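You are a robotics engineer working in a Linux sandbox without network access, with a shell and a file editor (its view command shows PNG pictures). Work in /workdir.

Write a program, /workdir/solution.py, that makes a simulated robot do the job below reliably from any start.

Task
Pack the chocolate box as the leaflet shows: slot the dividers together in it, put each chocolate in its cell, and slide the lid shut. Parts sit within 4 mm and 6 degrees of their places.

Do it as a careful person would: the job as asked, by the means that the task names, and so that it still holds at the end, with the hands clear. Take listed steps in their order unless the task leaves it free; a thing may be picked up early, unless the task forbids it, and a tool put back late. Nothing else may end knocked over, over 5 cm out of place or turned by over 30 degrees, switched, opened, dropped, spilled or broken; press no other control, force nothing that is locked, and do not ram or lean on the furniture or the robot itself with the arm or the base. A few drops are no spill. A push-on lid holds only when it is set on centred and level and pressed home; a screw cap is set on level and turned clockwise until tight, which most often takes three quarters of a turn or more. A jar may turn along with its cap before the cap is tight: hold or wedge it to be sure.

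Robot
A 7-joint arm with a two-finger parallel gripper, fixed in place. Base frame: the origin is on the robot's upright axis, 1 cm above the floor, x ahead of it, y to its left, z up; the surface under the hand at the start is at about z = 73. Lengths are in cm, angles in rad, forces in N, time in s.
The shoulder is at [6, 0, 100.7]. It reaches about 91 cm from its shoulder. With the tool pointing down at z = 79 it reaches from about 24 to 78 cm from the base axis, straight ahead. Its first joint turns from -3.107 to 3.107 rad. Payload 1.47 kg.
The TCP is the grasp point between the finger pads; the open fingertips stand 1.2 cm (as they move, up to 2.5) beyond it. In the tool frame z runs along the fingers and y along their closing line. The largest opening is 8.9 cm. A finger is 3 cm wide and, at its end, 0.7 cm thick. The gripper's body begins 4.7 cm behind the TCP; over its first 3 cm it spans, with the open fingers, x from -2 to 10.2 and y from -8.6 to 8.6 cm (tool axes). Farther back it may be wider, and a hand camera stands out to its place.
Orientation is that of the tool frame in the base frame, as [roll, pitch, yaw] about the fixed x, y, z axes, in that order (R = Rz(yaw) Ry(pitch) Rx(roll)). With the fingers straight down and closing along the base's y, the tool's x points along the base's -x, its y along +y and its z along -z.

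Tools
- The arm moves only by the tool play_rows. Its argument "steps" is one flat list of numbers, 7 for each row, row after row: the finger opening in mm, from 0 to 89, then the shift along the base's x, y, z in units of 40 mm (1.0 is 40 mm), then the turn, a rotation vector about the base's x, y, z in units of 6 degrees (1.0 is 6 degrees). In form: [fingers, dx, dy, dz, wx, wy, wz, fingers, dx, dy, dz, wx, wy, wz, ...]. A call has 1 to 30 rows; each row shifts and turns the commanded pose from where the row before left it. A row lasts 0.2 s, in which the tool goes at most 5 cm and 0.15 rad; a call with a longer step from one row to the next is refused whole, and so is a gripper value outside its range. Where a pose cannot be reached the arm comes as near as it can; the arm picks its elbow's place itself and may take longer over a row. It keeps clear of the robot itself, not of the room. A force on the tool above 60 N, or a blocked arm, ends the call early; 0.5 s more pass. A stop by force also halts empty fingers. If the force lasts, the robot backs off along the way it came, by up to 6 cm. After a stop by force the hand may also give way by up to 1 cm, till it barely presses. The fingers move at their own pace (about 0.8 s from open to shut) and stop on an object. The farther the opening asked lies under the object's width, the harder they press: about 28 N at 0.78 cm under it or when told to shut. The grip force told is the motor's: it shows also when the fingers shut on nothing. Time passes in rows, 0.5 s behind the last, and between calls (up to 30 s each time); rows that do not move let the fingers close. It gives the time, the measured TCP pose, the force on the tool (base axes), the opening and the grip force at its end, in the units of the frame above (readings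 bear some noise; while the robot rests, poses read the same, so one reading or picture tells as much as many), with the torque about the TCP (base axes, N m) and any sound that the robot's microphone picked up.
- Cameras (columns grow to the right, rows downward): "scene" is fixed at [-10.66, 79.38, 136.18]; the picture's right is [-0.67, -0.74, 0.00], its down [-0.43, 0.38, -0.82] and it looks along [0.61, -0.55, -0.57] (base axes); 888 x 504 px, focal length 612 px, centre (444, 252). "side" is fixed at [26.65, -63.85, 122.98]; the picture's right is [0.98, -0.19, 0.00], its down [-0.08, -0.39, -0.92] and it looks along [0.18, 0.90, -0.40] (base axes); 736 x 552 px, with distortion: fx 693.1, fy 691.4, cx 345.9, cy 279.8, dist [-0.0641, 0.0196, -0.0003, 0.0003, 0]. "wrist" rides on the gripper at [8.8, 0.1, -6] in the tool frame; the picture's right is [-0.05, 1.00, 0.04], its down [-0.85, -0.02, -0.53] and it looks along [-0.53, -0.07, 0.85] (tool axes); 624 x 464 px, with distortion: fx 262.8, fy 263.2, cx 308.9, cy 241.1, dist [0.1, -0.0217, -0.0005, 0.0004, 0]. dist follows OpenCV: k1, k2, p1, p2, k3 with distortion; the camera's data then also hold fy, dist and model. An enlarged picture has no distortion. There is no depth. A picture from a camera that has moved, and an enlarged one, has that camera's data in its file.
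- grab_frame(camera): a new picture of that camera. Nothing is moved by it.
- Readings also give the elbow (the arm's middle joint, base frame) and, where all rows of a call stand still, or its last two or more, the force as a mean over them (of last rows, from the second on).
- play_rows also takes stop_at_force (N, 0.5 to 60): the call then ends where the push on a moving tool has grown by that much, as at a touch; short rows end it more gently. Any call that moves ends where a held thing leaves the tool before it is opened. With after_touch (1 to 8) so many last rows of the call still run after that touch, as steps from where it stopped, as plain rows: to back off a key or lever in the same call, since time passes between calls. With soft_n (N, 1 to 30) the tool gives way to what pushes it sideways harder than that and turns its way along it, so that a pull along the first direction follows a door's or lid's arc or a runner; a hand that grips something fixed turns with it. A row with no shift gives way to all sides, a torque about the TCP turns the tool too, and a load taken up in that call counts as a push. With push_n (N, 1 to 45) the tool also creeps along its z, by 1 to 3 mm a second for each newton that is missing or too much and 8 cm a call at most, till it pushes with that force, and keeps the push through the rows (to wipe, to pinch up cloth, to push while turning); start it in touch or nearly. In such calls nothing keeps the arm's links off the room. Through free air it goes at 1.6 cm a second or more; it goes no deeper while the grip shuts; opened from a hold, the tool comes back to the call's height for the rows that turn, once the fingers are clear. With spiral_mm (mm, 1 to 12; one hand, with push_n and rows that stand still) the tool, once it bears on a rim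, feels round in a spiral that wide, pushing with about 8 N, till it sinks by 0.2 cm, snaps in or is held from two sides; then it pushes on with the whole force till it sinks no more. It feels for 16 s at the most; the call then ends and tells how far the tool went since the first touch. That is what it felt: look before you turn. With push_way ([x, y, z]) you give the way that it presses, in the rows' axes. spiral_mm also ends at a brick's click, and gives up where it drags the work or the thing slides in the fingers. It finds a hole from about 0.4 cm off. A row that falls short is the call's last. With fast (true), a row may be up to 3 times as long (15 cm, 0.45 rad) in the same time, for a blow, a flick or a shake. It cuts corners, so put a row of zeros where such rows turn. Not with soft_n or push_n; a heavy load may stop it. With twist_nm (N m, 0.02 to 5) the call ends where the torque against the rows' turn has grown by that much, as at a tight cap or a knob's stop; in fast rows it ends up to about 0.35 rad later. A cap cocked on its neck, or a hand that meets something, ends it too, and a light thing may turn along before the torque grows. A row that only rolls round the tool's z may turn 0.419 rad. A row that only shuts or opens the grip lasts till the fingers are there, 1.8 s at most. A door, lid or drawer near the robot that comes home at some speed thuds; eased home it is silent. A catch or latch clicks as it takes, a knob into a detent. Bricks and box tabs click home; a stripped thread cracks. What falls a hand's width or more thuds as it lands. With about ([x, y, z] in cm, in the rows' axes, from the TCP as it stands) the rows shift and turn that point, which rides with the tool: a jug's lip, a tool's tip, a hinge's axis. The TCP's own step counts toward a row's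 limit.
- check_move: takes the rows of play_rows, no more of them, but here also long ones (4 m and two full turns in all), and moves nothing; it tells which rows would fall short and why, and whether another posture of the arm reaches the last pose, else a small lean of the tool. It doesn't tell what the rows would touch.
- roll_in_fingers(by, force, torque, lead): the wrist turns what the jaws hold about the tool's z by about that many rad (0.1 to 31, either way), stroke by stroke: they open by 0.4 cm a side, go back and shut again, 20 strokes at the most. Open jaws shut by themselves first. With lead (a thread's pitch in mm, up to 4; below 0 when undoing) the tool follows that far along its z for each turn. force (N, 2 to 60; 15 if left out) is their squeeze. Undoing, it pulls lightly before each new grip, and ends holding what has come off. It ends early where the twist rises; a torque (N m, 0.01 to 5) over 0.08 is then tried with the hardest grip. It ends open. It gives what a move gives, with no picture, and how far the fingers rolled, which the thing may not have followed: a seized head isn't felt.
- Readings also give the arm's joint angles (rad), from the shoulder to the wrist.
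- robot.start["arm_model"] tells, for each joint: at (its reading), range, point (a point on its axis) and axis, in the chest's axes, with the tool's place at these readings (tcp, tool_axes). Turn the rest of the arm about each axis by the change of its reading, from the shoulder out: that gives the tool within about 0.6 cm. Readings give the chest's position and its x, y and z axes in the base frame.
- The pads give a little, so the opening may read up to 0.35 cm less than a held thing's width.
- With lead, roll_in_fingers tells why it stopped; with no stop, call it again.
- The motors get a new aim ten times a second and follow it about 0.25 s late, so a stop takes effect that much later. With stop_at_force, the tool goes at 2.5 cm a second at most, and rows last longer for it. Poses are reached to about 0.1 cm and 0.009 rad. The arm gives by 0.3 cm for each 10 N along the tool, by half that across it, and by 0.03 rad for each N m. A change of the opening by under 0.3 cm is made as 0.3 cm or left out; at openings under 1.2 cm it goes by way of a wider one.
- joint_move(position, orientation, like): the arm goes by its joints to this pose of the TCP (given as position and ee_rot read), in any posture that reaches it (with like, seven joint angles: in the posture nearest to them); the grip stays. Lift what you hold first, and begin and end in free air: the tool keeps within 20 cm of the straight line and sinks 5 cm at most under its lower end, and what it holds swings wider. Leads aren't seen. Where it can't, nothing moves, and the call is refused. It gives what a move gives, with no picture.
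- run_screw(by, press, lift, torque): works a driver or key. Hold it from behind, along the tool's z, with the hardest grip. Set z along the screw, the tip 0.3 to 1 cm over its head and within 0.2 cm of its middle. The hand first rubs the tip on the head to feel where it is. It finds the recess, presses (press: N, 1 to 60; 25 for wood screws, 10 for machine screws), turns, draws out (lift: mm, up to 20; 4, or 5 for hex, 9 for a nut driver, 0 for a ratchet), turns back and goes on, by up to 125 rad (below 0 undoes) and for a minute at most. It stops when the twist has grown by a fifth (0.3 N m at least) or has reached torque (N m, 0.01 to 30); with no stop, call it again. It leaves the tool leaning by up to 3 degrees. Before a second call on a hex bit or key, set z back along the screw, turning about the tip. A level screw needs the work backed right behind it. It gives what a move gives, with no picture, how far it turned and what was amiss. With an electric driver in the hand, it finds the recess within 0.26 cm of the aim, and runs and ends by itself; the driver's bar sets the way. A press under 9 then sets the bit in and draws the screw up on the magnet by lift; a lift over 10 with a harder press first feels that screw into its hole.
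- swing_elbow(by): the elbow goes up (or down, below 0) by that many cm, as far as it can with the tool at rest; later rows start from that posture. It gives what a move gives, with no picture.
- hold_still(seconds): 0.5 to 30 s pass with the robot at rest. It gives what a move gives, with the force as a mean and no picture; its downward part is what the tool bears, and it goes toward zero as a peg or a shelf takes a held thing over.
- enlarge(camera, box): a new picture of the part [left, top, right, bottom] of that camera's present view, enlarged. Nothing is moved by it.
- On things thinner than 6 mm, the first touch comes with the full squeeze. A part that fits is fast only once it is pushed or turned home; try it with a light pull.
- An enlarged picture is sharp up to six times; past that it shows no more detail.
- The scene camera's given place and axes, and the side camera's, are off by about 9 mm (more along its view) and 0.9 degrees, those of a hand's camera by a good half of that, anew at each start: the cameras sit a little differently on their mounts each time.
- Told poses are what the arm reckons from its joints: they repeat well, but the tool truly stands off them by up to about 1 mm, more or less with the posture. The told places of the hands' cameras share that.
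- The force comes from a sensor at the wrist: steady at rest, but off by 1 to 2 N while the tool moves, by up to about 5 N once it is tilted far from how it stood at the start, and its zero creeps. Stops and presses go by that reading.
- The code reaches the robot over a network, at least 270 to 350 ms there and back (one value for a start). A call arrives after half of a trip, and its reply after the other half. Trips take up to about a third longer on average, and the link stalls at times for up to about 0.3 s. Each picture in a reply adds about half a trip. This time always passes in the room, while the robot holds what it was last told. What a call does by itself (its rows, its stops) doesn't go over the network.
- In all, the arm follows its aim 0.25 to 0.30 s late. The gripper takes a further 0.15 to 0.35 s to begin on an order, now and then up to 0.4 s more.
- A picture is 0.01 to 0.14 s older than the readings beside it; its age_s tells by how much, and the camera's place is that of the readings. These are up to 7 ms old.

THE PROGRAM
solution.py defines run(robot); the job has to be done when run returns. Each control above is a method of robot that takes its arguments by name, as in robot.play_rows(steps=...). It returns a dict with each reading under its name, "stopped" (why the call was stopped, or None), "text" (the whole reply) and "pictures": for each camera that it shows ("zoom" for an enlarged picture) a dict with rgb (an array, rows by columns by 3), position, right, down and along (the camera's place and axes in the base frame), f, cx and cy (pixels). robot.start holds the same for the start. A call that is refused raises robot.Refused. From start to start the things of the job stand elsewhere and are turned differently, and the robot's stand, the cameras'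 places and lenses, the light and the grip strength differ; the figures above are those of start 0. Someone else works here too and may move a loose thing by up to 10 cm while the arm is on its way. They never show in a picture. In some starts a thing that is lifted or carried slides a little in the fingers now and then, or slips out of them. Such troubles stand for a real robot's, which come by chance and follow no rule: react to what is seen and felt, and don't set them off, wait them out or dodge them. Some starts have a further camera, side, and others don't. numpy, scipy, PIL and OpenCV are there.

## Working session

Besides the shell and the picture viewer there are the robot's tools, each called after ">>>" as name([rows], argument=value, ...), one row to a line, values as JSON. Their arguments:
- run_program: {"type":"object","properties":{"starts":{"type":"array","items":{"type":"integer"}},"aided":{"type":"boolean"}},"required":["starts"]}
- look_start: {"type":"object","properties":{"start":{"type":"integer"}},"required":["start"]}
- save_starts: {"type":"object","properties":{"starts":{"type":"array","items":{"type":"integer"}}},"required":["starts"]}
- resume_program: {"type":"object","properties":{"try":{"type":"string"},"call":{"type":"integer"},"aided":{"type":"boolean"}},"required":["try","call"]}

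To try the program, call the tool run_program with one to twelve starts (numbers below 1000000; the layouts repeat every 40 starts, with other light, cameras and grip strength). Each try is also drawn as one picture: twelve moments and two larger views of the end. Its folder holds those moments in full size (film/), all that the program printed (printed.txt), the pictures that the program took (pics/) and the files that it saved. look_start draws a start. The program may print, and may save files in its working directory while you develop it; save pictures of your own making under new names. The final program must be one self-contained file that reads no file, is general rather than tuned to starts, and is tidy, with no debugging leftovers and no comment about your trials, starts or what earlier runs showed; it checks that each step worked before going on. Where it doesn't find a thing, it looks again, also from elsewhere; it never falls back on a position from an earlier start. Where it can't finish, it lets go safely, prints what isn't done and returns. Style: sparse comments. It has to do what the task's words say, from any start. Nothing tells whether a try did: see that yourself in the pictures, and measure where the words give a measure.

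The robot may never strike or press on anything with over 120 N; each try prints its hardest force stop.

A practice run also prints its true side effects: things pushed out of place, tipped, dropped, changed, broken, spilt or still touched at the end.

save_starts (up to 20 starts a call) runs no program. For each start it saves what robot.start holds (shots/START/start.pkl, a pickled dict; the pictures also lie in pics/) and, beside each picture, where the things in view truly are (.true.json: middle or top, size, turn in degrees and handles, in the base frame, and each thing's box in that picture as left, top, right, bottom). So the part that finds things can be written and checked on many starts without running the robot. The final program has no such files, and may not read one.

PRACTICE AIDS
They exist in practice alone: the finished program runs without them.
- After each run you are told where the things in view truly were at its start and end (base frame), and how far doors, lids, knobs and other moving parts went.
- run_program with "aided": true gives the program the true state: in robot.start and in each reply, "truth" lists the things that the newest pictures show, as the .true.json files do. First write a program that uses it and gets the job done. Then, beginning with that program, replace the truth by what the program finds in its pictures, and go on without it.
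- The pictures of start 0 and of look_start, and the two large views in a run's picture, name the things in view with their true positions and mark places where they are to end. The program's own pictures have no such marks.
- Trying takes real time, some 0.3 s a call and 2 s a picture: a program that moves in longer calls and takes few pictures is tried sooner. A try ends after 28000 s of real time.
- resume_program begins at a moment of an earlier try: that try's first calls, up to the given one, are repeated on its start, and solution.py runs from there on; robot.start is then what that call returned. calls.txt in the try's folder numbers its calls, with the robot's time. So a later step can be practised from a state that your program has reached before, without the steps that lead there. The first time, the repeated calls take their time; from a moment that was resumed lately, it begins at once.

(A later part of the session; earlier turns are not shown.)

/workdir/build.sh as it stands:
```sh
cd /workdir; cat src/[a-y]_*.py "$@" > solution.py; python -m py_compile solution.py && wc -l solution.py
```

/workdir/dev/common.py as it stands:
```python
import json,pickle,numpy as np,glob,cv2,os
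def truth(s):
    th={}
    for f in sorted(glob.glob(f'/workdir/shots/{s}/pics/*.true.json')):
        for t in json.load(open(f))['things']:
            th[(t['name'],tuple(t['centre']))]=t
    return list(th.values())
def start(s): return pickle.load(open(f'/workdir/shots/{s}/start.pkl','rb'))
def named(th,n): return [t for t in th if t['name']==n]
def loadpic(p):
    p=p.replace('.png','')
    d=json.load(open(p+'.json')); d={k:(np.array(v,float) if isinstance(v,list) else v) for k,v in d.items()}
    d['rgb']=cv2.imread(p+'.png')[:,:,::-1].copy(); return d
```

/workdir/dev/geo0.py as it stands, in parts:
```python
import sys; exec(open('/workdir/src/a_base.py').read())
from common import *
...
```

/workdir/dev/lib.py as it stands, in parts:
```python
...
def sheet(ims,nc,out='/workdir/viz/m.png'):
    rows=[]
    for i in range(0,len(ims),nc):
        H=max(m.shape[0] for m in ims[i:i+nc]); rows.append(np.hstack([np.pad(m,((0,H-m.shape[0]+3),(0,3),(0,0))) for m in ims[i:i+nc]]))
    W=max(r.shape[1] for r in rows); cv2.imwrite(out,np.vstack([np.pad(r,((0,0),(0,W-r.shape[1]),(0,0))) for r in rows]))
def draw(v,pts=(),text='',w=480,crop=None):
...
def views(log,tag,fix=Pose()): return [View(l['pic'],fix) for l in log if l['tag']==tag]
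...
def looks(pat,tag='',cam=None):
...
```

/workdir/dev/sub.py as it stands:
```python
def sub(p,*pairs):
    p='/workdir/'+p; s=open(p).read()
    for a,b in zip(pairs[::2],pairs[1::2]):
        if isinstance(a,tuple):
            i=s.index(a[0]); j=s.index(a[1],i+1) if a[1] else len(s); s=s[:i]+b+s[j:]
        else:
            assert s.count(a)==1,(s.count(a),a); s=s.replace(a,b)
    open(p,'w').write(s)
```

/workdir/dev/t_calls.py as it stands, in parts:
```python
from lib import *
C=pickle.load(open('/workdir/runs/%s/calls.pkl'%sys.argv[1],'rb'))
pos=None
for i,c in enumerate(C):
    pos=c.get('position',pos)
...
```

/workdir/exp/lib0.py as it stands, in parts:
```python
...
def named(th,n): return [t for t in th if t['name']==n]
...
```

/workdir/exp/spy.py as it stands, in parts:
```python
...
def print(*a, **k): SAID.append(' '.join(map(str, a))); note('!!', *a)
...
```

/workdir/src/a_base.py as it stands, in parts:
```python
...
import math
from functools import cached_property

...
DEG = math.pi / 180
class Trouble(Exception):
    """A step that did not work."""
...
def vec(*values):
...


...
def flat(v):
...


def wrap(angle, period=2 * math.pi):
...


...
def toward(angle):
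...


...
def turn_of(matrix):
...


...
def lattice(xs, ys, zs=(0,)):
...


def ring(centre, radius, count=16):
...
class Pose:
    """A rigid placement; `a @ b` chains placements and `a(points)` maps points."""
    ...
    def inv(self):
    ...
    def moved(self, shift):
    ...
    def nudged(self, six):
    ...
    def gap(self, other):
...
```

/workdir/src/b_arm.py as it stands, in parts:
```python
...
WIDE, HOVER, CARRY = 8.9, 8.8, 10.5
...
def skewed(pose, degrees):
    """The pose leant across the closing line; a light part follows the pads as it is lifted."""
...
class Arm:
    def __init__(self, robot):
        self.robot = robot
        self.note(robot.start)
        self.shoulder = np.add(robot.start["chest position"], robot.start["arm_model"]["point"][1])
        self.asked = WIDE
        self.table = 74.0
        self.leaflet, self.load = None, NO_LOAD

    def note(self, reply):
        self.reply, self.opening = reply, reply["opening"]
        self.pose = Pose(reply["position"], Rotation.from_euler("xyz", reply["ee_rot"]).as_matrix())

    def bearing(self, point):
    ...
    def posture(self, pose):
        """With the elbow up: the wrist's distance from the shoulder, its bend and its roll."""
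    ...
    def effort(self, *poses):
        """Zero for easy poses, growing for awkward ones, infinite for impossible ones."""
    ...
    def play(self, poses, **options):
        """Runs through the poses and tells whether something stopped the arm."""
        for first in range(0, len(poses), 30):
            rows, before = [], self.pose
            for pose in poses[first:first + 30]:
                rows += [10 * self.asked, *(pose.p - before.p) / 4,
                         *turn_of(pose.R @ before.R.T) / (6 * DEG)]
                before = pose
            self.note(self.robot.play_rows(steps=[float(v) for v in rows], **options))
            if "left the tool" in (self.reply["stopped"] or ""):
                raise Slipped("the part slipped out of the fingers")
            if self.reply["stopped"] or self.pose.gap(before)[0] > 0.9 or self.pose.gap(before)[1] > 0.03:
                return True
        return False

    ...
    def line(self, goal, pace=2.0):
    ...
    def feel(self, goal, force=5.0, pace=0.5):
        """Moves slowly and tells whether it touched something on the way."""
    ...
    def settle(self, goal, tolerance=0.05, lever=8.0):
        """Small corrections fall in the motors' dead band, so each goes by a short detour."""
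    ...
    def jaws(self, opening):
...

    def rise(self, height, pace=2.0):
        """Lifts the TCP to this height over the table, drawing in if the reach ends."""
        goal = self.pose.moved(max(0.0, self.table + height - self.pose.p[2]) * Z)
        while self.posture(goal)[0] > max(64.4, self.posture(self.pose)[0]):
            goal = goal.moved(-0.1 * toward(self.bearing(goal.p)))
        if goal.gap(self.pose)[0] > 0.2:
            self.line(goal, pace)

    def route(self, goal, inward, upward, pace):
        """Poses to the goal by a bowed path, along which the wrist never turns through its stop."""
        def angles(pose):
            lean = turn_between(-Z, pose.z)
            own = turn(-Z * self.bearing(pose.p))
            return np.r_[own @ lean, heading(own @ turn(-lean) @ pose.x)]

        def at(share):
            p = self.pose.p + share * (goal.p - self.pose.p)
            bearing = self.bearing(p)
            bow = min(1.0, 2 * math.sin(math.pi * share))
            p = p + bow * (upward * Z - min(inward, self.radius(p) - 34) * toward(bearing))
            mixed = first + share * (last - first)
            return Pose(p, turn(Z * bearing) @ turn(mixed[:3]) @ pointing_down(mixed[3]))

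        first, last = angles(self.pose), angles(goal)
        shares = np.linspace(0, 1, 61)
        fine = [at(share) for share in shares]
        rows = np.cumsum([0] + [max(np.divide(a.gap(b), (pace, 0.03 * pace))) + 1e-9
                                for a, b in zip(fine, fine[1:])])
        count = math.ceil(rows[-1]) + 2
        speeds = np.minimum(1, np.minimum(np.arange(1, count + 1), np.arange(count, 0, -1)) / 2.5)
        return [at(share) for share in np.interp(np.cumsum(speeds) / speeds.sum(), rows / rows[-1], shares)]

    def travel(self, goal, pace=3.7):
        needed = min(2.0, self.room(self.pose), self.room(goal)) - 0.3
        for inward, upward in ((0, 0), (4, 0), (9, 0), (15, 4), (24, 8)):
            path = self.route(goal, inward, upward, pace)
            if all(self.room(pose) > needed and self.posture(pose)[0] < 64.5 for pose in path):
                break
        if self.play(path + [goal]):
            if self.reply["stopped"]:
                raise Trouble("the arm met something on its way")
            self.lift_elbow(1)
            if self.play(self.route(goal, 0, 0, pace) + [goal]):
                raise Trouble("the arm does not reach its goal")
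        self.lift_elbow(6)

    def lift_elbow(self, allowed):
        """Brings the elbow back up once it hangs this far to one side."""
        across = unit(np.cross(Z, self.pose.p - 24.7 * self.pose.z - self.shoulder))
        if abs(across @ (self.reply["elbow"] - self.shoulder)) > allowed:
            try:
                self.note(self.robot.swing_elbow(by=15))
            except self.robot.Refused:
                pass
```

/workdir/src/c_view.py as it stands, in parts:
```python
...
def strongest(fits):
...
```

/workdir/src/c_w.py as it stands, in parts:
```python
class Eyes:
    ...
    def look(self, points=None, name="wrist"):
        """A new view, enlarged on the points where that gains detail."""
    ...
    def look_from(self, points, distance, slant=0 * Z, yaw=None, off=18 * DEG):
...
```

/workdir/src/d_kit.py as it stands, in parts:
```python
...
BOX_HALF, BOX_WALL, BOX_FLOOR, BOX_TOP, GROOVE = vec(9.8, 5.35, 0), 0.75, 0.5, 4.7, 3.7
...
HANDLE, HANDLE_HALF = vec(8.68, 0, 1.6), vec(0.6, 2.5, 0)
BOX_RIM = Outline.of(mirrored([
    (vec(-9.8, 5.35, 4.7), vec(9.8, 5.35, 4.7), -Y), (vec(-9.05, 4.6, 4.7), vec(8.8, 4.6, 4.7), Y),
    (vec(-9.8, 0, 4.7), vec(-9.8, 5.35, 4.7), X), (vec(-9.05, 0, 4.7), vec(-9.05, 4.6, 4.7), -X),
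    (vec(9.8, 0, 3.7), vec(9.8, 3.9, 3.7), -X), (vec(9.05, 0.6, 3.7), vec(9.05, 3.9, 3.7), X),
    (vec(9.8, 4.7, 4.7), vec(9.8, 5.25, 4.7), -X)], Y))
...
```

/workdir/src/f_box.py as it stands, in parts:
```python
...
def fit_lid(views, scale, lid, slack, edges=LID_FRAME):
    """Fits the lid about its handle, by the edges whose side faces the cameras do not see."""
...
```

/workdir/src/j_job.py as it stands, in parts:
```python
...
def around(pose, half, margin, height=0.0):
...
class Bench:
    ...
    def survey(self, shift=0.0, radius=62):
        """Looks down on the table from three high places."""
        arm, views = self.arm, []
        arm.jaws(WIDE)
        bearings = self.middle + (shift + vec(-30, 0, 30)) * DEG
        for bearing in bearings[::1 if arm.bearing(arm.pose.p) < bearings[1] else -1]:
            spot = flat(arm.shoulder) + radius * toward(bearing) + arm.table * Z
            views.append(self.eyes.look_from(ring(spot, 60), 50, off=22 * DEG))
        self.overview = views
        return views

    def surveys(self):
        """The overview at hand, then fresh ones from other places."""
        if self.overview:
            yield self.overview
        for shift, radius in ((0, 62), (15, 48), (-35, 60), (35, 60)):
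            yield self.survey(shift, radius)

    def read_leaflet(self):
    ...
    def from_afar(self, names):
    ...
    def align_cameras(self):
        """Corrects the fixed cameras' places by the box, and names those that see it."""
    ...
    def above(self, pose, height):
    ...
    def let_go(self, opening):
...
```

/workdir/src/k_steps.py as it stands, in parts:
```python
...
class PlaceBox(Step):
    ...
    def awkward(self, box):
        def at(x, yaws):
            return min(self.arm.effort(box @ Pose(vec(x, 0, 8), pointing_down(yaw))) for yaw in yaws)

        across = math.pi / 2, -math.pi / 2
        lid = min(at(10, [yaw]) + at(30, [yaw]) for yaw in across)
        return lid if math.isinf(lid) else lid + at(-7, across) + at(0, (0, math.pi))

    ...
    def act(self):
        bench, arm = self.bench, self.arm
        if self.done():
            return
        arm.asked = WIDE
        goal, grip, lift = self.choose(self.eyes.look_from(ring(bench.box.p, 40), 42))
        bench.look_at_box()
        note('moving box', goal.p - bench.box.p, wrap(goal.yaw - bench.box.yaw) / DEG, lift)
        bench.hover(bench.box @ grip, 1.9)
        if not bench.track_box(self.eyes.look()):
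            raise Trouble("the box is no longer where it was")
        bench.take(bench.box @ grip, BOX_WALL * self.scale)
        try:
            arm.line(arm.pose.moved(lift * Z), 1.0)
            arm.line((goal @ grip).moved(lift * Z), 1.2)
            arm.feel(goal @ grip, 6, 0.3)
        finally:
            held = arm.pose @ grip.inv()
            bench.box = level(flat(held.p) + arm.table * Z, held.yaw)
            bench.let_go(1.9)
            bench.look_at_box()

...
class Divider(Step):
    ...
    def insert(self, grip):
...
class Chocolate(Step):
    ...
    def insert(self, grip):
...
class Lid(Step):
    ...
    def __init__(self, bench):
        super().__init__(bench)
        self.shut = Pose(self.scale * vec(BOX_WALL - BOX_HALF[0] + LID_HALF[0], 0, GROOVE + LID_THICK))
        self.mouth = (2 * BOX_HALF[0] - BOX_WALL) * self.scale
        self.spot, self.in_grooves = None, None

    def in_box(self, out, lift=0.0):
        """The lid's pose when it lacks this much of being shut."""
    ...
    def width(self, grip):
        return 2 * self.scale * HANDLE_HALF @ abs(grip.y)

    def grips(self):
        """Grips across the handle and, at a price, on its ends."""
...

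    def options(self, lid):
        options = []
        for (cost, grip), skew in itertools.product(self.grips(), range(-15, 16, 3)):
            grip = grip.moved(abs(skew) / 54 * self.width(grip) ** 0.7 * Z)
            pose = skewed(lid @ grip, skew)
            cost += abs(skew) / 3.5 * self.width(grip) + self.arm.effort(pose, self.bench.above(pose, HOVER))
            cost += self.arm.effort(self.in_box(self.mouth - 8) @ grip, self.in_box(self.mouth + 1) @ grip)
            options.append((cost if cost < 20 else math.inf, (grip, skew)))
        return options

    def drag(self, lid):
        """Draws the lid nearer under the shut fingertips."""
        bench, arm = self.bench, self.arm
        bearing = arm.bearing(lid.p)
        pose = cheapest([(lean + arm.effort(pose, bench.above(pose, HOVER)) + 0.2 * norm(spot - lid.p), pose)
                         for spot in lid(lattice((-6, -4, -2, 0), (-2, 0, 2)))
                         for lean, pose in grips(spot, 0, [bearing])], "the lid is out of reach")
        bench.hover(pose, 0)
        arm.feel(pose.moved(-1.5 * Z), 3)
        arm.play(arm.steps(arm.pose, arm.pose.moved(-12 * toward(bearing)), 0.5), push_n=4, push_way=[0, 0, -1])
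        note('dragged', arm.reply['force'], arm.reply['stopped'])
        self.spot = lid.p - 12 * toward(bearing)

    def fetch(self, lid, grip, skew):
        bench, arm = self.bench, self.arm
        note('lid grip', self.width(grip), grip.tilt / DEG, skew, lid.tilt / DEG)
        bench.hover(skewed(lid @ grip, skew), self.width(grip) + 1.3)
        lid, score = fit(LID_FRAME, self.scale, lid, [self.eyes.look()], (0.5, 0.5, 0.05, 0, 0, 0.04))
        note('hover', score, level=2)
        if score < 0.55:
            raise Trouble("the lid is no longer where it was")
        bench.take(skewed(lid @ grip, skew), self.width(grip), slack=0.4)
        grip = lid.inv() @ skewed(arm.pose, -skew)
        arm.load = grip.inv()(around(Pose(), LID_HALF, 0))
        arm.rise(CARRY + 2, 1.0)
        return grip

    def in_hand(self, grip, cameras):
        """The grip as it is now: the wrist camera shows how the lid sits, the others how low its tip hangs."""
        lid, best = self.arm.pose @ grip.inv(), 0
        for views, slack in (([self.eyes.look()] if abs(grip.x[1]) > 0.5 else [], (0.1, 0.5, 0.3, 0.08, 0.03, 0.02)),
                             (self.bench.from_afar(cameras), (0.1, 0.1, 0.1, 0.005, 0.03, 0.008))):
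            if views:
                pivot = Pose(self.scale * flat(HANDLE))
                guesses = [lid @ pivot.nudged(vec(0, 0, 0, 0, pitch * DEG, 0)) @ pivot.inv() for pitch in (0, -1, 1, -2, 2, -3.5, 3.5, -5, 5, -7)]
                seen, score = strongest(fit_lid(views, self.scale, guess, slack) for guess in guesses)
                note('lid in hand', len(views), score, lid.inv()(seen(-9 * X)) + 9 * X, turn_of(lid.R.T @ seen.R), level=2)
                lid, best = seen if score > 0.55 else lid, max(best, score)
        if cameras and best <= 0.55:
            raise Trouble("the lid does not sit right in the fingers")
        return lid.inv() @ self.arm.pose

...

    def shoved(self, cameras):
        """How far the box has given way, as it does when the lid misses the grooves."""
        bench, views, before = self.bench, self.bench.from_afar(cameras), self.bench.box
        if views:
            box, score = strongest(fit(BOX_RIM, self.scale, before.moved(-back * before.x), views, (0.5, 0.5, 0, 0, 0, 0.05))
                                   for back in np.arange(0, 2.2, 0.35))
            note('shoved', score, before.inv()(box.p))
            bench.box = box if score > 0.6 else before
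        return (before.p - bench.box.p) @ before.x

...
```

>>> run_program(starts=[1,20,2,30,35,6], aided=true)

```text
start 1: the program ran to its end; ended at 689 s after 432 calls; force stops 0; side effects: none; picture: runs/021_start1/film.png
truly, at the start (base frame, cm): chocolate box middle [50.6, 44.2, 75.8], turned 20.0 degrees; long divider middle [23.2, 67.3, 75.4], turned 39.0 degrees; short divider middle [25.6, 62.1, 75.4], turned -157.0 degrees; short divider middle [27.5, 57.3, 75.4], turned -152.0 degrees; short divider middle [27.3, 53.5, 75.4], turned -161.0 degrees; dark chocolate truffle middle [65.3, 13.4, 75.3], turned 28.0 degrees; gold foil praline middle [61.7, 18.6, 75.5], turned 67.0 degrees; white chocolate praline middle [58.3, 10.8, 75.1], turned -162.0 degrees; red foil praline middle [56.9, 14.7, 75.2], turned 118.0 degrees; white chocolate praline middle [66.4, 9.1, 75.1], turned 108.0 degrees; red foil praline middle [56.8, 23.7, 75.2], turned -135.0 degrees; dark chocolate truffle middle [60.9, 4.6, 75.3], turned 105.0 degrees; gold foil praline middle [53.7, 17.7, 75.5], turned 60.0 degrees; sliding lid middle [73.5, 23.6, 75.7], turned 110.0 degrees; chocolate platter middle [60.0, 13.9, 73.8], turned -51.0 degrees
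truly, at the end (base frame, cm): chocolate box middle [33.8, 64.8, 75.8], turned -48.0 degrees; long divider middle [17.0, 69.9, 75.4], turned 58.0 degrees; short divider middle [20.8, 65.8, 75.4], turned -135.0 degrees; short divider middle [23.9, 61.5, 75.4], turned -131.0 degrees; short divider middle [25.6, 58.5, 75.4], turned -141.0 degrees; dark chocolate truffle middle [65.3, 13.4, 75.3], turned 28.0 degrees; gold foil praline middle [61.7, 18.6, 75.5], turned 67.0 degrees; white chocolate praline middle [58.3, 10.8, 75.1], turned -162.0 degrees; red foil praline middle [56.9, 14.7, 75.2], turned 118.0 degrees; white chocolate praline middle [66.4, 9.1, 75.1], turned 108.0 degrees; red foil praline middle [56.8, 23.7, 75.2], turned -135.0 degrees; dark chocolate truffle middle [60.9, 4.6, 75.3], turned 105.0 degrees; gold foil praline middle [53.7, 17.7, 75.5], turned 60.0 degrees; sliding lid middle [73.4, 23.6, 75.7], turned 110.0 degrees; divider block middle [22.2, 64.6, 74.2], turned -46.0 degrees; chocolate box leaflet middle [73.6, 60.3, 87.8], turned -42.0 degrees
4 troubles; FAILED it did not work after several attempts

start 20: the program ran to its end; ended at 153 s after 70 calls; force stops 0; side effects: none; picture: runs/021_start20/film.png
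truly, at the start (base frame, cm): chocolate box middle [42.2, 43.8, 76.8], turned -69.0 degrees; long divider middle [28.7, 71.3, 76.5], turned 10.0 degrees; short divider middle [29.0, 65.6, 76.5], turned -163.0 degrees; short divider middle [30.1, 62.0, 76.5], turned -163.0 degrees; short divider middle [31.2, 58.4, 76.5], turned 17.0 degrees; dark chocolate truffle middle [52.0, 28.0, 76.4], turned -108.0 degrees; gold foil praline middle [62.5, 28.7, 76.6], turned 167.0 degrees; white chocolate praline middle [57.1, 26.2, 76.2], turned 132.0 degrees; red foil praline middle [66.2, 13.2, 76.3], turned 33.0 degrees; white chocolate praline middle [60.9, 21.1, 76.2], turned -44.0 degrees; red foil praline middle [68.8, 20.5, 76.3], turned -136.0 degrees; dark chocolate truffle middle [56.9, 30.9, 76.4], turned 170.0 degrees; gold foil praline middle [64.0, 24.2, 76.6], turned 99.0 degrees; sliding lid middle [81.2, 36.4, 76.7], turned 0.0 degrees; chocolate platter middle [61.7, 23.7, 74.8], turned -44.0 degrees
truly, at the end (base frame, cm): chocolate box middle [41.0, 46.8, 76.8], turned -69.0 degrees; long divider middle [28.7, 71.3, 76.5], turned 10.0 degrees; short divider middle [29.0, 65.6, 76.5], turned -163.0 degrees; short divider middle [30.1, 62.0, 76.5], turned -163.0 degrees; short divider middle [31.2, 58.4, 76.5], turned 17.0 degrees; dark chocolate truffle middle [50.7, 26.5, 76.4], turned -108.0 degrees; gold foil praline middle [61.2, 27.3, 76.6], turned 168.0 degrees; white chocolate praline middle [55.8, 24.8, 76.2], turned 132.0 degrees; red foil praline middle [64.9, 11.8, 76.3], turned 33.0 degrees; white chocolate praline middle [59.6, 19.7, 76.2], turned -44.0 degrees; red foil praline middle [67.5, 19.2, 76.3], turned -136.0 degrees;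 dark chocolate truffle middle [55.5, 29.5, 76.4], turned 170.0 degrees; gold foil praline middle [62.7, 22.8, 76.6], turned 99.0 degrees; sliding lid middle [41.1, 46.5, 79.1], turned -69.0 degrees; chocolate platter middle [60.3, 22.3, 74.8], turned -44.0 degrees; lid rest middle [70.3, 36.1, 75.1], turned -43.0 degrees
0 troubles; LID OK

start 2: the program ran to its end; ended at 223 s after 119 calls; force stops 0; side effects: none; picture: runs/021_start2/film.png
truly, at the start (base frame, cm): chocolate box middle [44.4, 42.0, 75.5], turned 24.0 degrees; long divider middle [35.5, 71.4, 75.1], turned 4.0 degrees; short divider middle [40.0, 64.3, 75.1], turned -174.0 degrees; short divider middle [38.9, 62.2, 75.1], turned -178.0 degrees; short divider middle [37.3, 56.6, 75.1], turned 179.0 degrees; dark chocolate truffle middle [52.8, 17.5, 75.0], turned -60.0 degrees; gold foil praline middle [63.6, 9.4, 75.1], turned -9.0 degrees; white chocolate praline middle [56.9, 22.1, 74.8], turned 16.0 degrees; red foil praline middle [68.8, 6.2, 74.8], turned -126.0 degrees; white chocolate praline middle [61.8, 21.5, 74.8], turned -133.0 degrees; red foil praline middle [69.2, 12.5, 74.8], turned -173.0 degrees; dark chocolate truffle middle [57.8, 16.2, 75.0], turned -103.0 degrees; gold foil praline middle [67.1, 17.9, 75.1], turned 147.0 degrees; sliding lid middle [76.9, 33.6, 74.9], turned -50.0 degrees; chocolate platter middle [62.4, 16.0, 73.4], turned -35.0 degrees
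truly, at the end (base frame, cm): chocolate box middle [38.4, 46.7, 75.5], turned -37.0 degrees; long divider middle [35.5, 71.4, 75.1], turned 4.0 degrees; short divider middle [40.0, 64.3, 75.1], turned -174.0 degrees; short divider middle [38.9, 62.2, 75.1], turned -178.0 degrees; short divider middle [37.3, 56.6, 75.1], turned 177.0 degrees; dark chocolate truffle middle [51.2, 15.6, 75.0], turned -61.0 degrees; gold foil praline middle [61.9, 7.3, 75.1], turned -10.0 degrees; white chocolate praline middle [55.4, 20.1, 74.8], turned 15.0 degrees; red foil praline middle [67.1, 4.1, 74.8], turned -127.0 degrees; white chocolate praline middle [60.3, 19.5, 74.8], turned -134.0 degrees; red foil praline middle [67.6, 10.4, 74.8], turned -174.0 degrees; dark chocolate truffle middle [56.2, 14.2, 75.0], turned -104.0 degrees; gold foil praline middle [65.6, 15.8, 75.1], turned 147.0 degrees; sliding lid middle [41.3, 44.5, 77.8], turned -37.0 degrees; lid rest middle [62.8, 25.1, 73.7], turned -36.0 degrees; divider block middle [38.8, 64.1, 73.9], turned -88.0 degrees
1 troubles; FAILED it did not work after several attempts

start 30: the program ran to its end; ended at 147 s after 74 calls; force stops 0; side effects: none; picture: runs/021_start30/film.png
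truly, at the start (base frame, cm): chocolate box middle [38.1, 39.6, 75.8], turned 7.0 degrees; long divider middle [8.5, 55.9, 75.5], turned 37.0 degrees; short divider middle [9.2, 52.7, 75.5], turned -151.0 degrees; short divider middle [10.1, 50.5, 75.5], turned -149.0 degrees; short divider middle [12.0, 47.2, 75.5], turned -149.0 degrees; dark chocolate truffle middle [48.9, 16.1, 75.4], turned 171.0 degrees; gold foil praline middle [49.0, 21.1, 75.6], turned 39.0 degrees; white chocolate praline middle [60.6, 7.7, 75.2], turned -59.0 degrees; red foil praline middle [44.7, 16.0, 75.3], turned -88.0 degrees; white chocolate praline middle [50.6, 9.9, 75.2], turned -79.0 degrees; red foil praline middle [57.3, 12.1, 75.3], turned 121.0 degrees; dark chocolate truffle middle [53.4, 18.1, 75.4], turned -180.0 degrees; gold foil praline middle [52.6, 4.1, 75.6], turned 169.0 degrees; sliding lid middle [64.4, 31.8, 75.7], turned 26.0 degrees; divider block middle [9.1, 52.1, 74.2], turned -59.0 degrees
truly, at the end (base frame, cm): chocolate box middle [37.4, 40.0, 75.8], turned -22.0 degrees; long divider middle [8.5, 55.9, 75.5], turned 37.0 degrees; short divider middle [9.2, 52.7, 75.5], turned -151.0 degrees; short divider middle [10.1, 50.5, 75.5], turned -149.0 degrees; short divider middle [12.0, 47.2, 75.5], turned -149.0 degrees; dark chocolate truffle middle [48.9, 16.1, 75.4], turned 171.0 degrees; gold foil praline middle [49.0, 21.1, 75.6], turned 39.0 degrees; white chocolate praline middle [60.6, 7.7, 75.2], turned -59.0 degrees; red foil praline middle [44.7, 16.0, 75.3], turned -88.0 degrees; white chocolate praline middle [50.6, 9.9, 75.2], turned -79.0 degrees; red foil praline middle [57.3, 12.1, 75.3], turned 121.0 degrees; dark chocolate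 truffle middle [53.4, 18.1, 75.4], turned -180.0 degrees; gold foil praline middle [52.6, 4.1, 75.6], turned 169.0 degrees; sliding lid middle [37.8, 39.8, 78.2], turned -22.0 degrees; chocolate platter middle [52.1, 12.9, 73.8], turned -57.0 degrees; lid rest middle [65.4, 30.9, 74.1], turned -27.0 degrees
0 troubles; LID OK

start 35: the program ran to its end; ended at 476 s after 281 calls; force stops 0; side effects: none; picture: runs/021_start35/film.png
truly, at the start (base frame, cm): chocolate box middle [45.7, 31.6, 76.0], turned 38.0 degrees; long divider middle [41.5, 57.8, 75.6], turned -5.0 degrees; short divider middle [43.2, 50.6, 75.7], turned 163.0 degrees; short divider middle [43.9, 48.2, 75.7], turned 168.0 degrees; short divider middle [43.8, 45.8, 75.7], turned 166.0 degrees; dark chocolate truffle middle [43.2, 10.1, 75.6], turned 141.0 degrees; gold foil praline middle [46.6, -1.7, 75.7], turned -100.0 degrees; white chocolate praline middle [43.2, 3.4, 75.4], turned 159.0 degrees; red foil praline middle [49.2, 7.5, 75.5], turned -47.0 degrees; white chocolate praline middle [45.1, -11.7, 75.4], turned -123.0 degrees; red foil praline middle [51.4, 1.7, 75.5], turned 166.0 degrees; dark chocolate truffle middle [50.5, -8.5, 75.6], turned 60.0 degrees; gold foil praline middle [50.6, -2.6, 75.7], turned -9.0 degrees; sliding lid middle [79.3, 3.9, 75.7], turned 48.0 degrees; divider block middle [44.3, 50.0, 74.5], turned -102.0 degrees
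truly, at the end (base frame, cm): chocolate box middle [48.2, 13.1, 76.0], turned 101.0 degrees; long divider middle [41.6, 57.9, 75.6], turned -5.0 degrees; short divider middle [43.3, 50.8, 75.7], turned 163.0 degrees; short divider middle [44.1, 48.4, 75.7], turned 168.0 degrees; short divider middle [44.3, 46.1, 75.0], turned 168.0 degrees; dark chocolate truffle middle [44.5, 1.3, 75.6], turned 144.0 degrees; gold foil praline middle [48.6, -10.2, 75.7], turned -96.0 degrees; white chocolate praline middle [44.9, -5.3, 75.4], turned 163.0 degrees; red foil praline middle [50.5, -0.9, 75.5], turned -42.0 degrees; white chocolate praline middle [47.7, -20.3, 75.4], turned -120.0 degrees; red foil praline middle [53.1, -6.5, 75.5], turned 171.0 degrees; dark chocolate truffle middle [52.9, -16.7, 75.6], turned 65.0 degrees; gold foil praline middle [52.6, -10.9, 75.7], turned -4.0 degrees; sliding lid middle [48.1, 13.4, 78.2], turned 101.0 degrees; chocolate platter middle [50.3, -8.6, 74.1], turned -79.0 degrees; divider block middle [44.4, 50.1, 74.5], turned -102.0 degrees
2 troubles; LID OK

start 6: the program ran to its end; ended at 7 s after 4 calls; force stops 0; side effects: none; picture: runs/021_start6/film.png
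truly, at the start (base frame, cm): chocolate box middle [55.9, 27.8, 77.3], turned -60.0 degrees; long divider middle [45.0, 59.7, 77.0], turned 24.0 degrees; short divider middle [43.4, 57.0, 77.0], turned -152.0 degrees; short divider middle [45.2, 53.7, 77.0], turned -152.0 degrees; short divider middle [46.9, 50.4, 77.0], turned -152.0 degrees; dark chocolate truffle middle [64.3, 9.9, 76.9], turned 101.0 degrees; gold foil praline middle [70.6, 6.5, 77.0], turned 114.0 degrees; white chocolate praline middle [71.7, 12.6, 76.6], turned -16.0 degrees; red foil praline middle [67.6, -6.8, 76.7], turned -136.0 degrees; white chocolate praline middle [66.3, 5.1, 76.6], turned 100.0 degrees; red foil praline middle [74.1, -2.5, 76.7], turned -87.0 degrees; dark chocolate truffle middle [65.7, 0.8, 76.9], turned -53.0 degrees; gold foil praline middle [73.3, 2.6, 77.0], turned -45.0 degrees; sliding lid middle [85.0, 13.0, 77.3], turned 96.0 degrees; chocolate platter middle [69.4, 3.6, 75.3], turned -77.0 degrees
truly, at the end (base frame, cm): chocolate box middle [55.9, 27.8, 77.3], turned -60.0 degrees; long divider middle [45.0, 59.7, 77.0], turned 24.0 degrees; short divider middle [43.4, 57.0, 77.0], turned -152.0 degrees; short divider middle [45.2, 53.7, 77.0], turned -152.0 degrees; short divider middle [46.9, 50.4, 77.0], turned -152.0 degrees; dark chocolate truffle middle [64.3, 9.9, 76.9], turned 101.0 degrees; gold foil praline middle [70.6, 6.5, 77.0], turned 114.0 degrees; white chocolate praline middle [71.7, 12.6, 76.6], turned -16.0 degrees; red foil praline middle [67.6, -6.8, 76.7], turned -136.0 degrees; white chocolate praline middle [66.3, 5.1, 76.6], turned 100.0 degrees; red foil praline middle [74.1, -2.5, 76.7], turned -87.0 degrees; dark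 chocolate truffle middle [65.7, 0.8, 76.9], turned -53.0 degrees; gold foil praline middle [73.3, 2.6, 77.0], turned -45.0 degrees; sliding lid middle [85.0, 13.0, 77.3], turned 96.0 degrees; chocolate platter middle [69.4, 3.6, 75.3], turned -77.0 degrees
0 troubles; FAILED the arm does not reach its goal
```

```bash
cd /workdir; sed -n 7,38p runs/021_start1/notes.txt; echo; sed -n '7,$p' runs/021_start2/notes.txt | head -60; echo; sed -n 7,24p runs/021_start30/notes.txt
```

```text
#41 lid 1.00
#41 lid grip 4.81 0.000 -3 0.15
#43 hover 0.86
#45 took 5.04 4.81 23.60 [-0.03 -0.03 -0.001]
#51 aligned scene 1.00 [-1.05 -0.09 -0.001]
#51 aligned side 0.90 [-0.55 -0.04 -0.13]
#54 lid in hand 2 0.59 [-0.08 -0.15 -0.13] [0.004 0.001 0.007]
#62 lid in hand 2 0.64 [-0.06 -0.03 0.03] [0.004 0.007 0.007]
#65 shoved 0.92 [-1.65 0.02 0.000]
#65 !! lid blocked 0.16
#68 lid in hand 2 0.68 [0.003 -0.04 0.009] [0.004 0.001 0.003]
#75 lid in hand 2 0.68 [0.009 -0.02 -0.02] [0.004 -0.001 0.001]
#78 shoved 0.91 [-1.53 0.13 0.000]
#78 !! lid blocked 0.16
#81 lid in hand 2 0.72 [-0.04 0.07 -0.003] [0.004 -0.001 -0.002]
#89 lid in hand 2 0.88 [-0.13 -0.10 0.17] [0.02 0.006 0.003]
#96 lid in hand 2 0.98 [0.15 0.21 -0.24] [0.006 -0.015 -0.010]
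#99 lid in hand 2 0.99 [-0.013 -0.03 0.03] [-0.001 -0.001 -0.001]
#102 shoved 0.89 [-1.09 0.09 0.000]
#102 !! lid blocked 0.35
#105 lid in hand 2 0.97 [0.03 0.02 -0.06] [0.002 -0.003 -0.000]
#109 lid in hand 2 0.98 [-0.02 -0.012 -0.004] [-0.001 -0.001 -0.002]
#112 shoved 0.91 [-1.57 -0.011 0.000]
#112 !! lid blocked -0.03
#115 lid in hand 2 0.97 [0.004 -0.011 0.04] [-0.000 -0.000 0.002]
#123 lid in hand 2 0.98 [-0.019 -0.018 -0.10] [-0.001 -0.003 -0.001]
#126 shoved 0.92 [-1.34 -0.17 0.000]
#126 !! lid blocked 0.50
#127 !! The lid: the lid does not enter the grooves.
#127 at [63.55 28.07 80.38] 204.40 None
#138 box 1.00 [-0.019 0.000 -0.004]
#138 lid at 0.27 1.71

#42 lid 1.00
#42 lid grip 1.16 20.00 -15 4.78
#44 hover 1.00
#46 took 1.61 1.16 28.70 [0.04 -0.08 -0.04]
#46 !! The lid: the fingers did not get hold of the part.
#46 at [81.55 26.82 77.00] 93.80 None
#50 box 1.00 [0.001 -0.009 -0.03]
#50 lid at 0.11 1.73
#54 lid 0.98
#57 dragged [1.60 -0.10 3.50] None
#60 box 1.00 [0.006 -0.03 -0.006]
#60 lid at 0.12 1.73
#64 lid 1.00
#64 lid grip 4.85 20.00 0 4.83
#66 hover 0.95
#70 took 5.08 4.85 27.50 [0.04 -0.07 0.08]
#75 aligned scene 1.00 [0.55 1.07 0.86]
#75 aligned side 0.92 [-0.08 1.01 0.98]
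#78 lid in hand 2 0.98 [-0.13 0.014 -0.16] [0.006 -0.005 -0.003]
#82 lid in hand 2 0.99 [0.02 0.007 -0.08] [0.002 -0.002 -0.000]
#90 lid in hand 2 1.00 [-0.06 -0.04 0.05] [0.002 0.001 0.003]
#95 lid in hand 2 1.00 [0.04 0.009 -0.03] [-0.000 -0.001 -0.001]
#98 shoved 0.90 [-0.36 0.05 0.000]
#103 box 0.58 [-1.14 0.81 -0.05]
#105 box searched 0.99 [-2.60 1.92 0.03]
#107 box 1.00 [0.012 -0.004 -0.03]
#107 lid at 1.00 13.42
#111 pushed [0.20 0.000 -0.50] None
#115 box 0.56 [-1.05 0.93 -0.03]
#117 box searched 0.98 [-3.06 2.48 0.03]
#119 box 1.00 [-0.02 0.03 -0.03]
#119 lid at 0.62 3.22
#119 !! FAILED it did not work after several attempts

#38 lid 0.99
#38 lid grip 4.95 15.00 0 0.23
#40 hover 0.98
#43 took 5.14 4.95 27.40 [-0.018 -0.06 0.09]
#48 aligned scene 0.97 [-0.37 0.41 -0.57]
#48 aligned side 1.00 [-0.21 0.63 0.65]
#51 lid in hand 2 0.92 [-0.17 -0.04 -0.11] [0.003 -0.002 0.000]
#58 lid in hand 2 0.94 [0.009 -0.05 -0.010] [0.000 -0.001 0.001]
#61 shoved 0.88 [-0.005 0.004 0.000]
#66 box 1.00 [-0.003 0.07 0.07]
#66 lid at 1.00 10.69
#70 pushed [0.60 -0.50 0.60] None
#74 box 1.00 [-0.65 0.23 0.016]
#74 lid at 0.92 0.04
#74 !! LID OK
```

```bash
cd /workdir; sed -n '2,$p' runs/021_start35/notes.txt | grep -v aligned | head -48; cd dev; python t_calls.py 021_start6 1 4; python - <<'E'
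import pickle
C=pickle.load(open('/workdir/runs/021_start6/calls.pkl','rb'))
for c in C: print(c['name'],c.get('joint angles'),c.get('ee_rot'),c['text'][:260].split('time:')[0])
from common import *
s=start(6); print(s['position'],s['joint angles'],s['ee_rot'])
E
```

```text
#23 box 1.00 [0.06 0.03 -0.006]
#23 moving box [-0.06 -4.03 0.006] 60.01 0.70
#25 box 0.97 [0.02 -0.004 0.008]
#27 took 0.76 0.71 24.10 [0.03 0.05 -0.009]
#34 box 0.99 [0.007 -0.05 0.04]
#38 lid 1.00
#38 lid grip 1.14 20.00 6 5.79
#40 hover 0.99
#43 took 1.44 1.14 24.10 [0.004 0.02 -0.03]
#51 lid in hand 1 1.00 [0.03 0.31 0.87] [0.018 0.06 -0.013]
#51 lid in hand 1 0.91 [-0.08 0.11 -0.04] [-0.006 -0.000 -0.002]
#54 lid in hand 1 1.00 [0.10 -0.17 -0.015] [0.012 -0.003 0.003]
#54 lid in hand 1 0.89 [-0.03 0.40 1.16] [-0.006 0.07 -0.017]
#61 lid in hand 1 1.00 [0.07 -0.38 -0.95] [-0.000 -0.06 0.015]
#61 lid in hand 1 0.93 [-0.08 0.14 -0.06] [-0.005 -0.002 -0.002]
#67 lid in hand 1 1.00 [0.08 -0.16 -0.03] [0.007 -0.003 0.002]
#67 lid in hand 1 0.88 [-0.017 0.40 1.18] [-0.005 0.07 -0.017]
#75 shoved 0.93 [-1.51 -0.05 0.000]
#75 !! lid blocked 0.16
#78 lid in hand 1 1.00 [0.10 -0.37 -1.04] [0.004 -0.06 0.016]
#78 lid in hand 1 0.87 [-0.07 0.13 0.001] [-0.006 0.001 -0.001]
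#84 lid in hand 1 1.00 [0.07 -0.17 -0.16] [0.009 -0.009 0.004]
#84 lid in hand 1 0.85 [-0.03 0.40 1.14] [-0.006 0.07 -0.018]
#87 lid in hand 1 1.00 [0.08 -0.40 -1.12] [0.004 -0.07 0.017]
#87 lid in hand 1 0.86 [-0.017 0.43 1.26] [-0.005 0.07 -0.019]
#95 lid in hand 1 1.00 [0.20 -0.41 -1.40] [0.004 -0.08 0.02]
#95 lid in hand 1 0.87 [-0.04 0.38 1.16] [-0.006 0.07 -0.017]
#103 shoved 0.93 [-1.53 -0.07 0.000]
#103 !! lid blocked 0.16
#106 lid in hand 1 1.00 [0.11 -0.40 -1.25] [0.005 -0.07 0.018]
#106 lid in hand 1 0.87 [-0.03 0.41 1.15] [-0.006 0.07 -0.017]
#114 lid in hand 1 1.00 [0.15 -0.41 -1.25] [0.008 -0.07 0.018]
#114 lid in hand 1 0.81 [-0.07 0.33 0.95] [-0.006 0.06 -0.013]
#118 lid in hand 1 1.00 [0.14 -0.36 -0.96] [0.005 -0.06 0.013]
#118 lid in hand 1 0.86 [-0.05 0.41 1.11] [-0.006 0.07 -0.017]
#120 shoved 0.93 [-1.52 -0.04 0.000]
#120 !! lid blocked 0.35
#123 lid in hand 1 1.00 [0.10 -0.40 -1.17] [0.008 -0.07 0.018]
#123 lid in hand 1 0.87 [-0.02 0.41 1.15] [-0.006 0.07 -0.018]
#131 lid in hand 1 1.00 [0.13 -0.41 -1.17] [0.006 -0.07 0.018]
#131 lid in hand 1 0.87 [-0.03 0.42 1.17] [-0.007 0.07 -0.018]
#133 shoved 0.93 [-1.50 -0.05 0.000]
#133 !! lid blocked -0.03
#136 lid in hand 1 1.00 [0.10 -0.44 -1.21] [0.004 -0.07 0.019]
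#136 lid in hand 1 0.81 [-0.016 0.36 1.00] [-0.005 0.06 -0.014]
#144 lid in hand 1 1.00 [0.16 -0.38 -1.05] [0.009 -0.06 0.014]
#144 lid in hand 1 0.82 [-0.04 0.39 1.17] [-0.006 0.07 -0.016]
#146 shoved 0.93 [-1.60 0.12 0.000]
1 play_ 1.0 [39.11, -2.23, 105.47] 8.89 0.1 [0.0, 0.0, 0.1] 89.0 
2 play_ 4.0 [46.03, -5.27, 108.47] 8.89 0.1 [0.1, 0.1, 0.2] 89.0 
3 swing 5.2 [46.01, -5.3, 108.47] 8.89 0.1 [0.1, 0.0, 0.2] 0 
4 play_ 6.4 [46.01, -5.31, 108.48] 8.89 0.0 [0.2, 0.1, 0.2] 89.0 
play_rows [1.419, -1.108, -0.848, 2.183, -0.759, 1.799, -2.402] [3.141, 0.0, 3.14] 
play_rows [2.316, -1.74, -0.424, 1.918, -1.464, 2.649, -3.06] [-3.042, 0.066, -2.232] 
swing_elbow [2.314, -1.738, -0.426, 1.918, -1.464, 2.649, -3.06] [-3.04, 0.063, -2.234] 
play_rows [2.354, -1.756, -0.391, 1.916, -1.491, 2.69, -3.054] [-3.041, 0.064, -2.234] 
[39.11, -2.23, 105.47] [1.419, -1.108, -0.848, 2.183, -0.759, 1.799, -2.402] [3.141, 0.0, 3.14]
```

```bash
cd /workdir/dev; cat > /tmp/a.py <<'E'
from lib import *
print([ (s,round(start(s)['joint angles'][2],1)) for s in range(40) if abs(start(s)['joint angles'][2])>0.3])
ims=[]
for r,idx in (('021_start35',[0,1]),('021_start1',[0,1,2,3])):
  Ls=[l for l in looks(r,'in_hand+from_afar')]
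  for i in idx:
    l=Ls[i]; t=named(l.truth,'sliding lid')[0]; print(l.box.inv()(vec(*t['centre'])),t['yaw']-l.box.yaw/DEG,t['tilt'],l.scale, l.box.inv()(vec(*named(l.truth,'chocolate box')[0]['centre'])))
    ims.append(draw(l.view,[BOX_RIM.at(l.box,l.scale).points],text=l.run+l.cam,w=420,crop=np.vstack([around(l.box.moved(12*l.box.x),BOX_HALF-2*X,1,h) for h in (0,5)])))
sheet(ims,3)
E
PYTHONPATH=$PYTHONPATH:. python /tmp/a.py
```

```text
[(1, -1.1), (2, -0.9), (4, -1.0), (5, -1.0), (6, -0.8), (10, -0.6), (11, -0.4), (13, -1.2), (14, -1.1), (15, -0.8), (16, -0.5), (17, -1.1), (19, -1.2), (20, -0.7), (21, -0.9), (22, -0.8), (24, -0.8), (25, -0.7), (33, -0.6)]
[19.37   0.346  5.031] -1.0453886725674124 3 0.9480320297327337 [-0.061  0.063  2.331]
[18.72   0.034  4.731] -0.045388672567412414 1 0.9480320297327337 [-0.061  0.063  2.331]
[19.558  0.075  4.648] 0.1664108452019022 3 0.9615508776176667 [0.032 0.084 2.248]
[19.558  0.075  4.648] 0.1664108452019022 3 0.9615508776176667 [0.032 0.084 2.248]
[18.918  0.088  4.648] 0.1664108452019022 3 0.9615508776176667 [0.032 0.084 2.248]
[18.918  0.088  4.648] 0.1664108452019022 3 0.9615508776176667 [0.032 0.084 2.248]
```

View /workdir/viz/m.png

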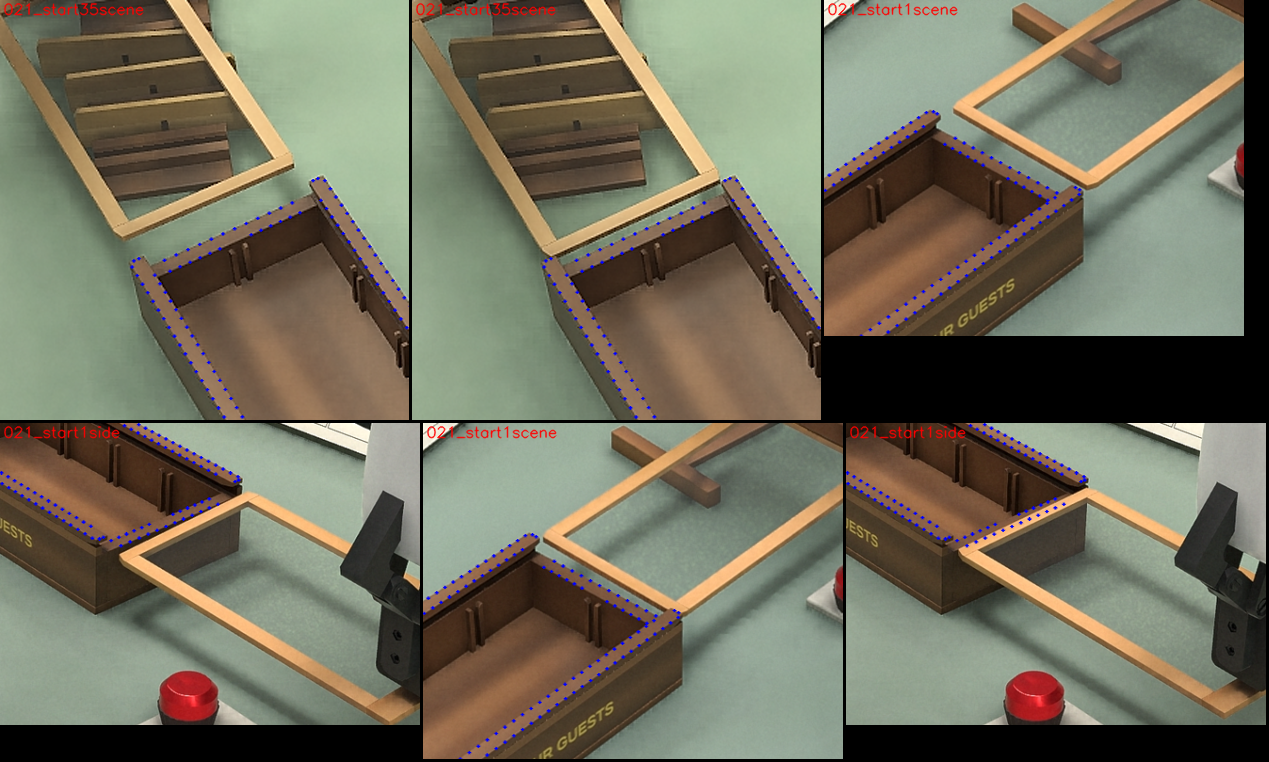

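```bash
cd /workdir && cat > /tmp/e.py <<'E'
import sys; sys.path.insert(0,'dev')
from sub import sub
sub('src/k_steps.py',
('    def in_hand(self, grip, cameras):','    def shoved('),'''    def locate(self, views, lid, slack, wide):
        """The lid's pose in the views; a wide search tries it drooping and rolled, the mildest first."""
        pivot, fits = Pose(self.scale * flat(HANDLE)), [(lid, 0)]
        turns = lattice((0, -2, 2, -4, 4), np.arange(-9, 7.1, 0.75)) if wide else [0 * Z]
        for angles in sorted(turns, key=norm):
            if views and strongest(fits)[1] < 0.8:
                guess = lid @ pivot.nudged(np.r_[0 * Z, angles * DEG]) @ pivot.inv()
                pose, score = fit_lid(views, self.scale, guess, slack)
                fits.append((pose, score - 0.03 * (wrap(pose.yaw - guess.yaw) / slack[5]) ** 2))
        seen, score = strongest(fits)
        if views: note('lid in hand', len(views), len(fits), score, lid.inv()(seen(-9 * X)) + 9 * X, turn_of(lid.R.T @ seen.R), level=2)
        return (seen, True) if score > 0.6 else (lid, False)

    def in_hand(self, grip, cameras):
        """The grip as it is now: the wrist camera shows how the lid sits, the others where its tip hangs."""
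        close = [self.eyes.look()] if grip.x[0] < 0.5 else []
        lid, known = self.locate(close, self.arm.pose @ grip.inv(), (0.1, 0.5, 0.3, 0.08, 0.03, 0.03), True)
        lid, seen = self.locate(self.bench.from_afar(cameras), lid,
                                (0.1, 0.1, 0.1, 0.008, 0.01 if known else 0.03, 0.007), not known)
        if (close or cameras) and not (known or seen):
            raise Trouble("the lid does not sit right in the fingers")
        return lid.inv() @ self.arm.pose

    def feed(self, grip):
        bench, arm = self.bench, self.arm
        arm.travel(bench.above(self.in_box(self.mouth + 2.5) @ grip, CARRY + 2), 2.5)
        arm.line(self.in_box(self.mouth + 2.5, 0.5) @ grip, 1.0)
        cameras = bench.align_cameras()
        for lift in (0.16, 0.3, 0.02, 0.45):
            ready = self.in_box(self.mouth + 0.5, lift)
            for _ in range(4):
                grip = self.in_hand(grip, cameras)
                if abs((arm.pose @ grip.inv())(self.tips) - ready(self.tips)).max() < 0.11:
                    break
                arm.settle(ready @ grip, 0.05, 18)
            depth = -0.5
            for stroke, sink in ((2, 0), (3.3, 0.08), (3.3, 0)):
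                stopped = arm.feel(arm.pose.moved(-stroke * bench.box.x - sink * Z), 6, stroke / 7)
                gained = 0 if stopped else stroke - self.shoved(cameras)
                depth += gained
                if gained < 0.6 * stroke:
                    break
            if depth > 4:
                self.spot = (arm.pose @ grip.inv()).p
                return bench.let_go(self.width(grip) + 1.3)
            note('!! lid blocked', lift, depth)
            arm.line(self.in_box(self.mouth + 2.5, lift) @ grip, 0.6)
            self.shoved(cameras)
        raise Trouble("the lid does not enter the grooves")

''','for back in np.arange(0, 2.2, 0.35))','for back in np.arange(-3, 3.6, 0.35))',
'''        self.spot, self.in_grooves = None, None
''','''        self.tips = lattice((-9,), (-4.5, 4.5))
        self.spot, self.in_grooves = None, None
''',
('    def options(self, lid):','    def drag('),'''    def options(self, lid):
        """Grips with their skews; only in the narrow grip does the lid turn to follow the pads."""
        options = []
        for (cost, grip), skew in itertools.product(self.grips(), range(-15, 16, 3)):
            cost += abs(skew) / 3.5 * self.width(grip)
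            grip = grip.moved((self.width(grip) / 2 + 0.7) * abs(skew) * DEG * Z)
            if abs(grip.y[1]) > 0.5:
                grip, skew = skewed(grip, skew), 0
            pose = skewed(lid @ grip, skew)
            cost += self.arm.effort(pose, self.bench.above(pose, HOVER),
                                    self.in_box(self.mouth - 8) @ grip, self.in_box(self.mouth + 2.5) @ grip)
            options.append((cost if cost < 20 else math.inf, (grip, skew)))
        return options

''',
'''        return 2 * self.scale * HANDLE_HALF @ abs(grip.y)''','''        return 2 * self.scale * HANDLE_HALF[abs(grip.y).argmax()]''',
'self.width(grip), slack=0.4)','self.width(grip), slack=0.45 + abs(skew) / 40)',
'at(30, [yaw])','at(31, [yaw])')
sub('src/b_arm.py','''            self.lift_elbow(1)
            if self.play(self.route(goal, 0, 0, pace) + [goal]):
                raise Trouble("the arm does not reach its goal")
        self.lift_elbow(6)
''','''            self.unwind(goal)
        self.lift_elbow(6)

    def unwind(self, goal):
        """Goes to the goal by the joints, well above the table, ending with the elbow up."""
        note('!! unwind', self.reply['joint angles'])
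        self.rise(CARRY + 7)
        high = self.raised(goal, CARRY + 7)
        _, bend, roll = self.posture(high)
        self.ask("joint_move", position=high.p.tolist(),
                 orientation=Rotation.from_matrix(high.R).as_euler("xyz").tolist(),
                 like=[self.bearing(high.p), 0.3, 0, 1.6, 0, 1.2, -roll])
        self.line(goal)
''',
('    def rise(self','    def route('),'''    def raised(self, pose, height):
        """The pose lifted to this height over the table, and drawn in if the reach ends."""
        goal = pose.moved(max(0.0, self.table + height - pose.p[2]) * Z)
        while self.posture(goal)[0] > max(64.4, self.posture(pose)[0]):
            goal = goal.moved(-0.1 * toward(self.bearing(goal.p)))
        return goal

    def rise(self, height, pace=2.0):
        goal = self.raised(self.pose, height)
        if goal.gap(self.pose)[0] > 0.2:
            self.line(goal, pace)

''',
'''            try:
                self.note(self.robot.swing_elbow(by=15))
            except self.robot.Refused:
                pass
''','''            with suppress(Trouble):
                self.ask("swing_elbow", by=15)
''',
'self.note(self.robot.play_rows(steps=[float(v) for v in rows], **options))','self.ask("play_rows", steps=[float(v) for v in rows], **options)',
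'        self.note(robot.start)','        self.update(robot.start)',
'    def note(self, reply):','''    def ask(self, control, **arguments):
        try:
            self.update(getattr(self.robot, control)(**arguments))
        except self.robot.Refused as refusal:
            raise Trouble(f"the arm refused a move ({refusal})") from None

    def update(self, reply):''',
'        _, bend, roll = self.posture(high)\n','','1.2, -roll])','1.2, -self.posture(high)[2]])')
sub('src/a_base.py','from functools import cached_property','from contextlib import suppress')
sub('src/j_job.py','''        arm.jaws(WIDE)
''','''        arm.asked = WIDE
        arm.lift_elbow(3)
''','''            views.append(self.eyes.look_from(ring(spot, 60), 50, off=22 * DEG))
''','''            with suppress(Trouble):
                views.append(self.eyes.look_from(ring(spot, 60), 50, off=22 * DEG))
''','''            yield self.survey(shift, radius)
''','''            if self.survey(shift, radius):
                yield self.overview
''')
E
python /tmp/e.py; grep -n cached_property src/*; bash build.sh exp/spy.py
```

```text
1734 solution.py
```

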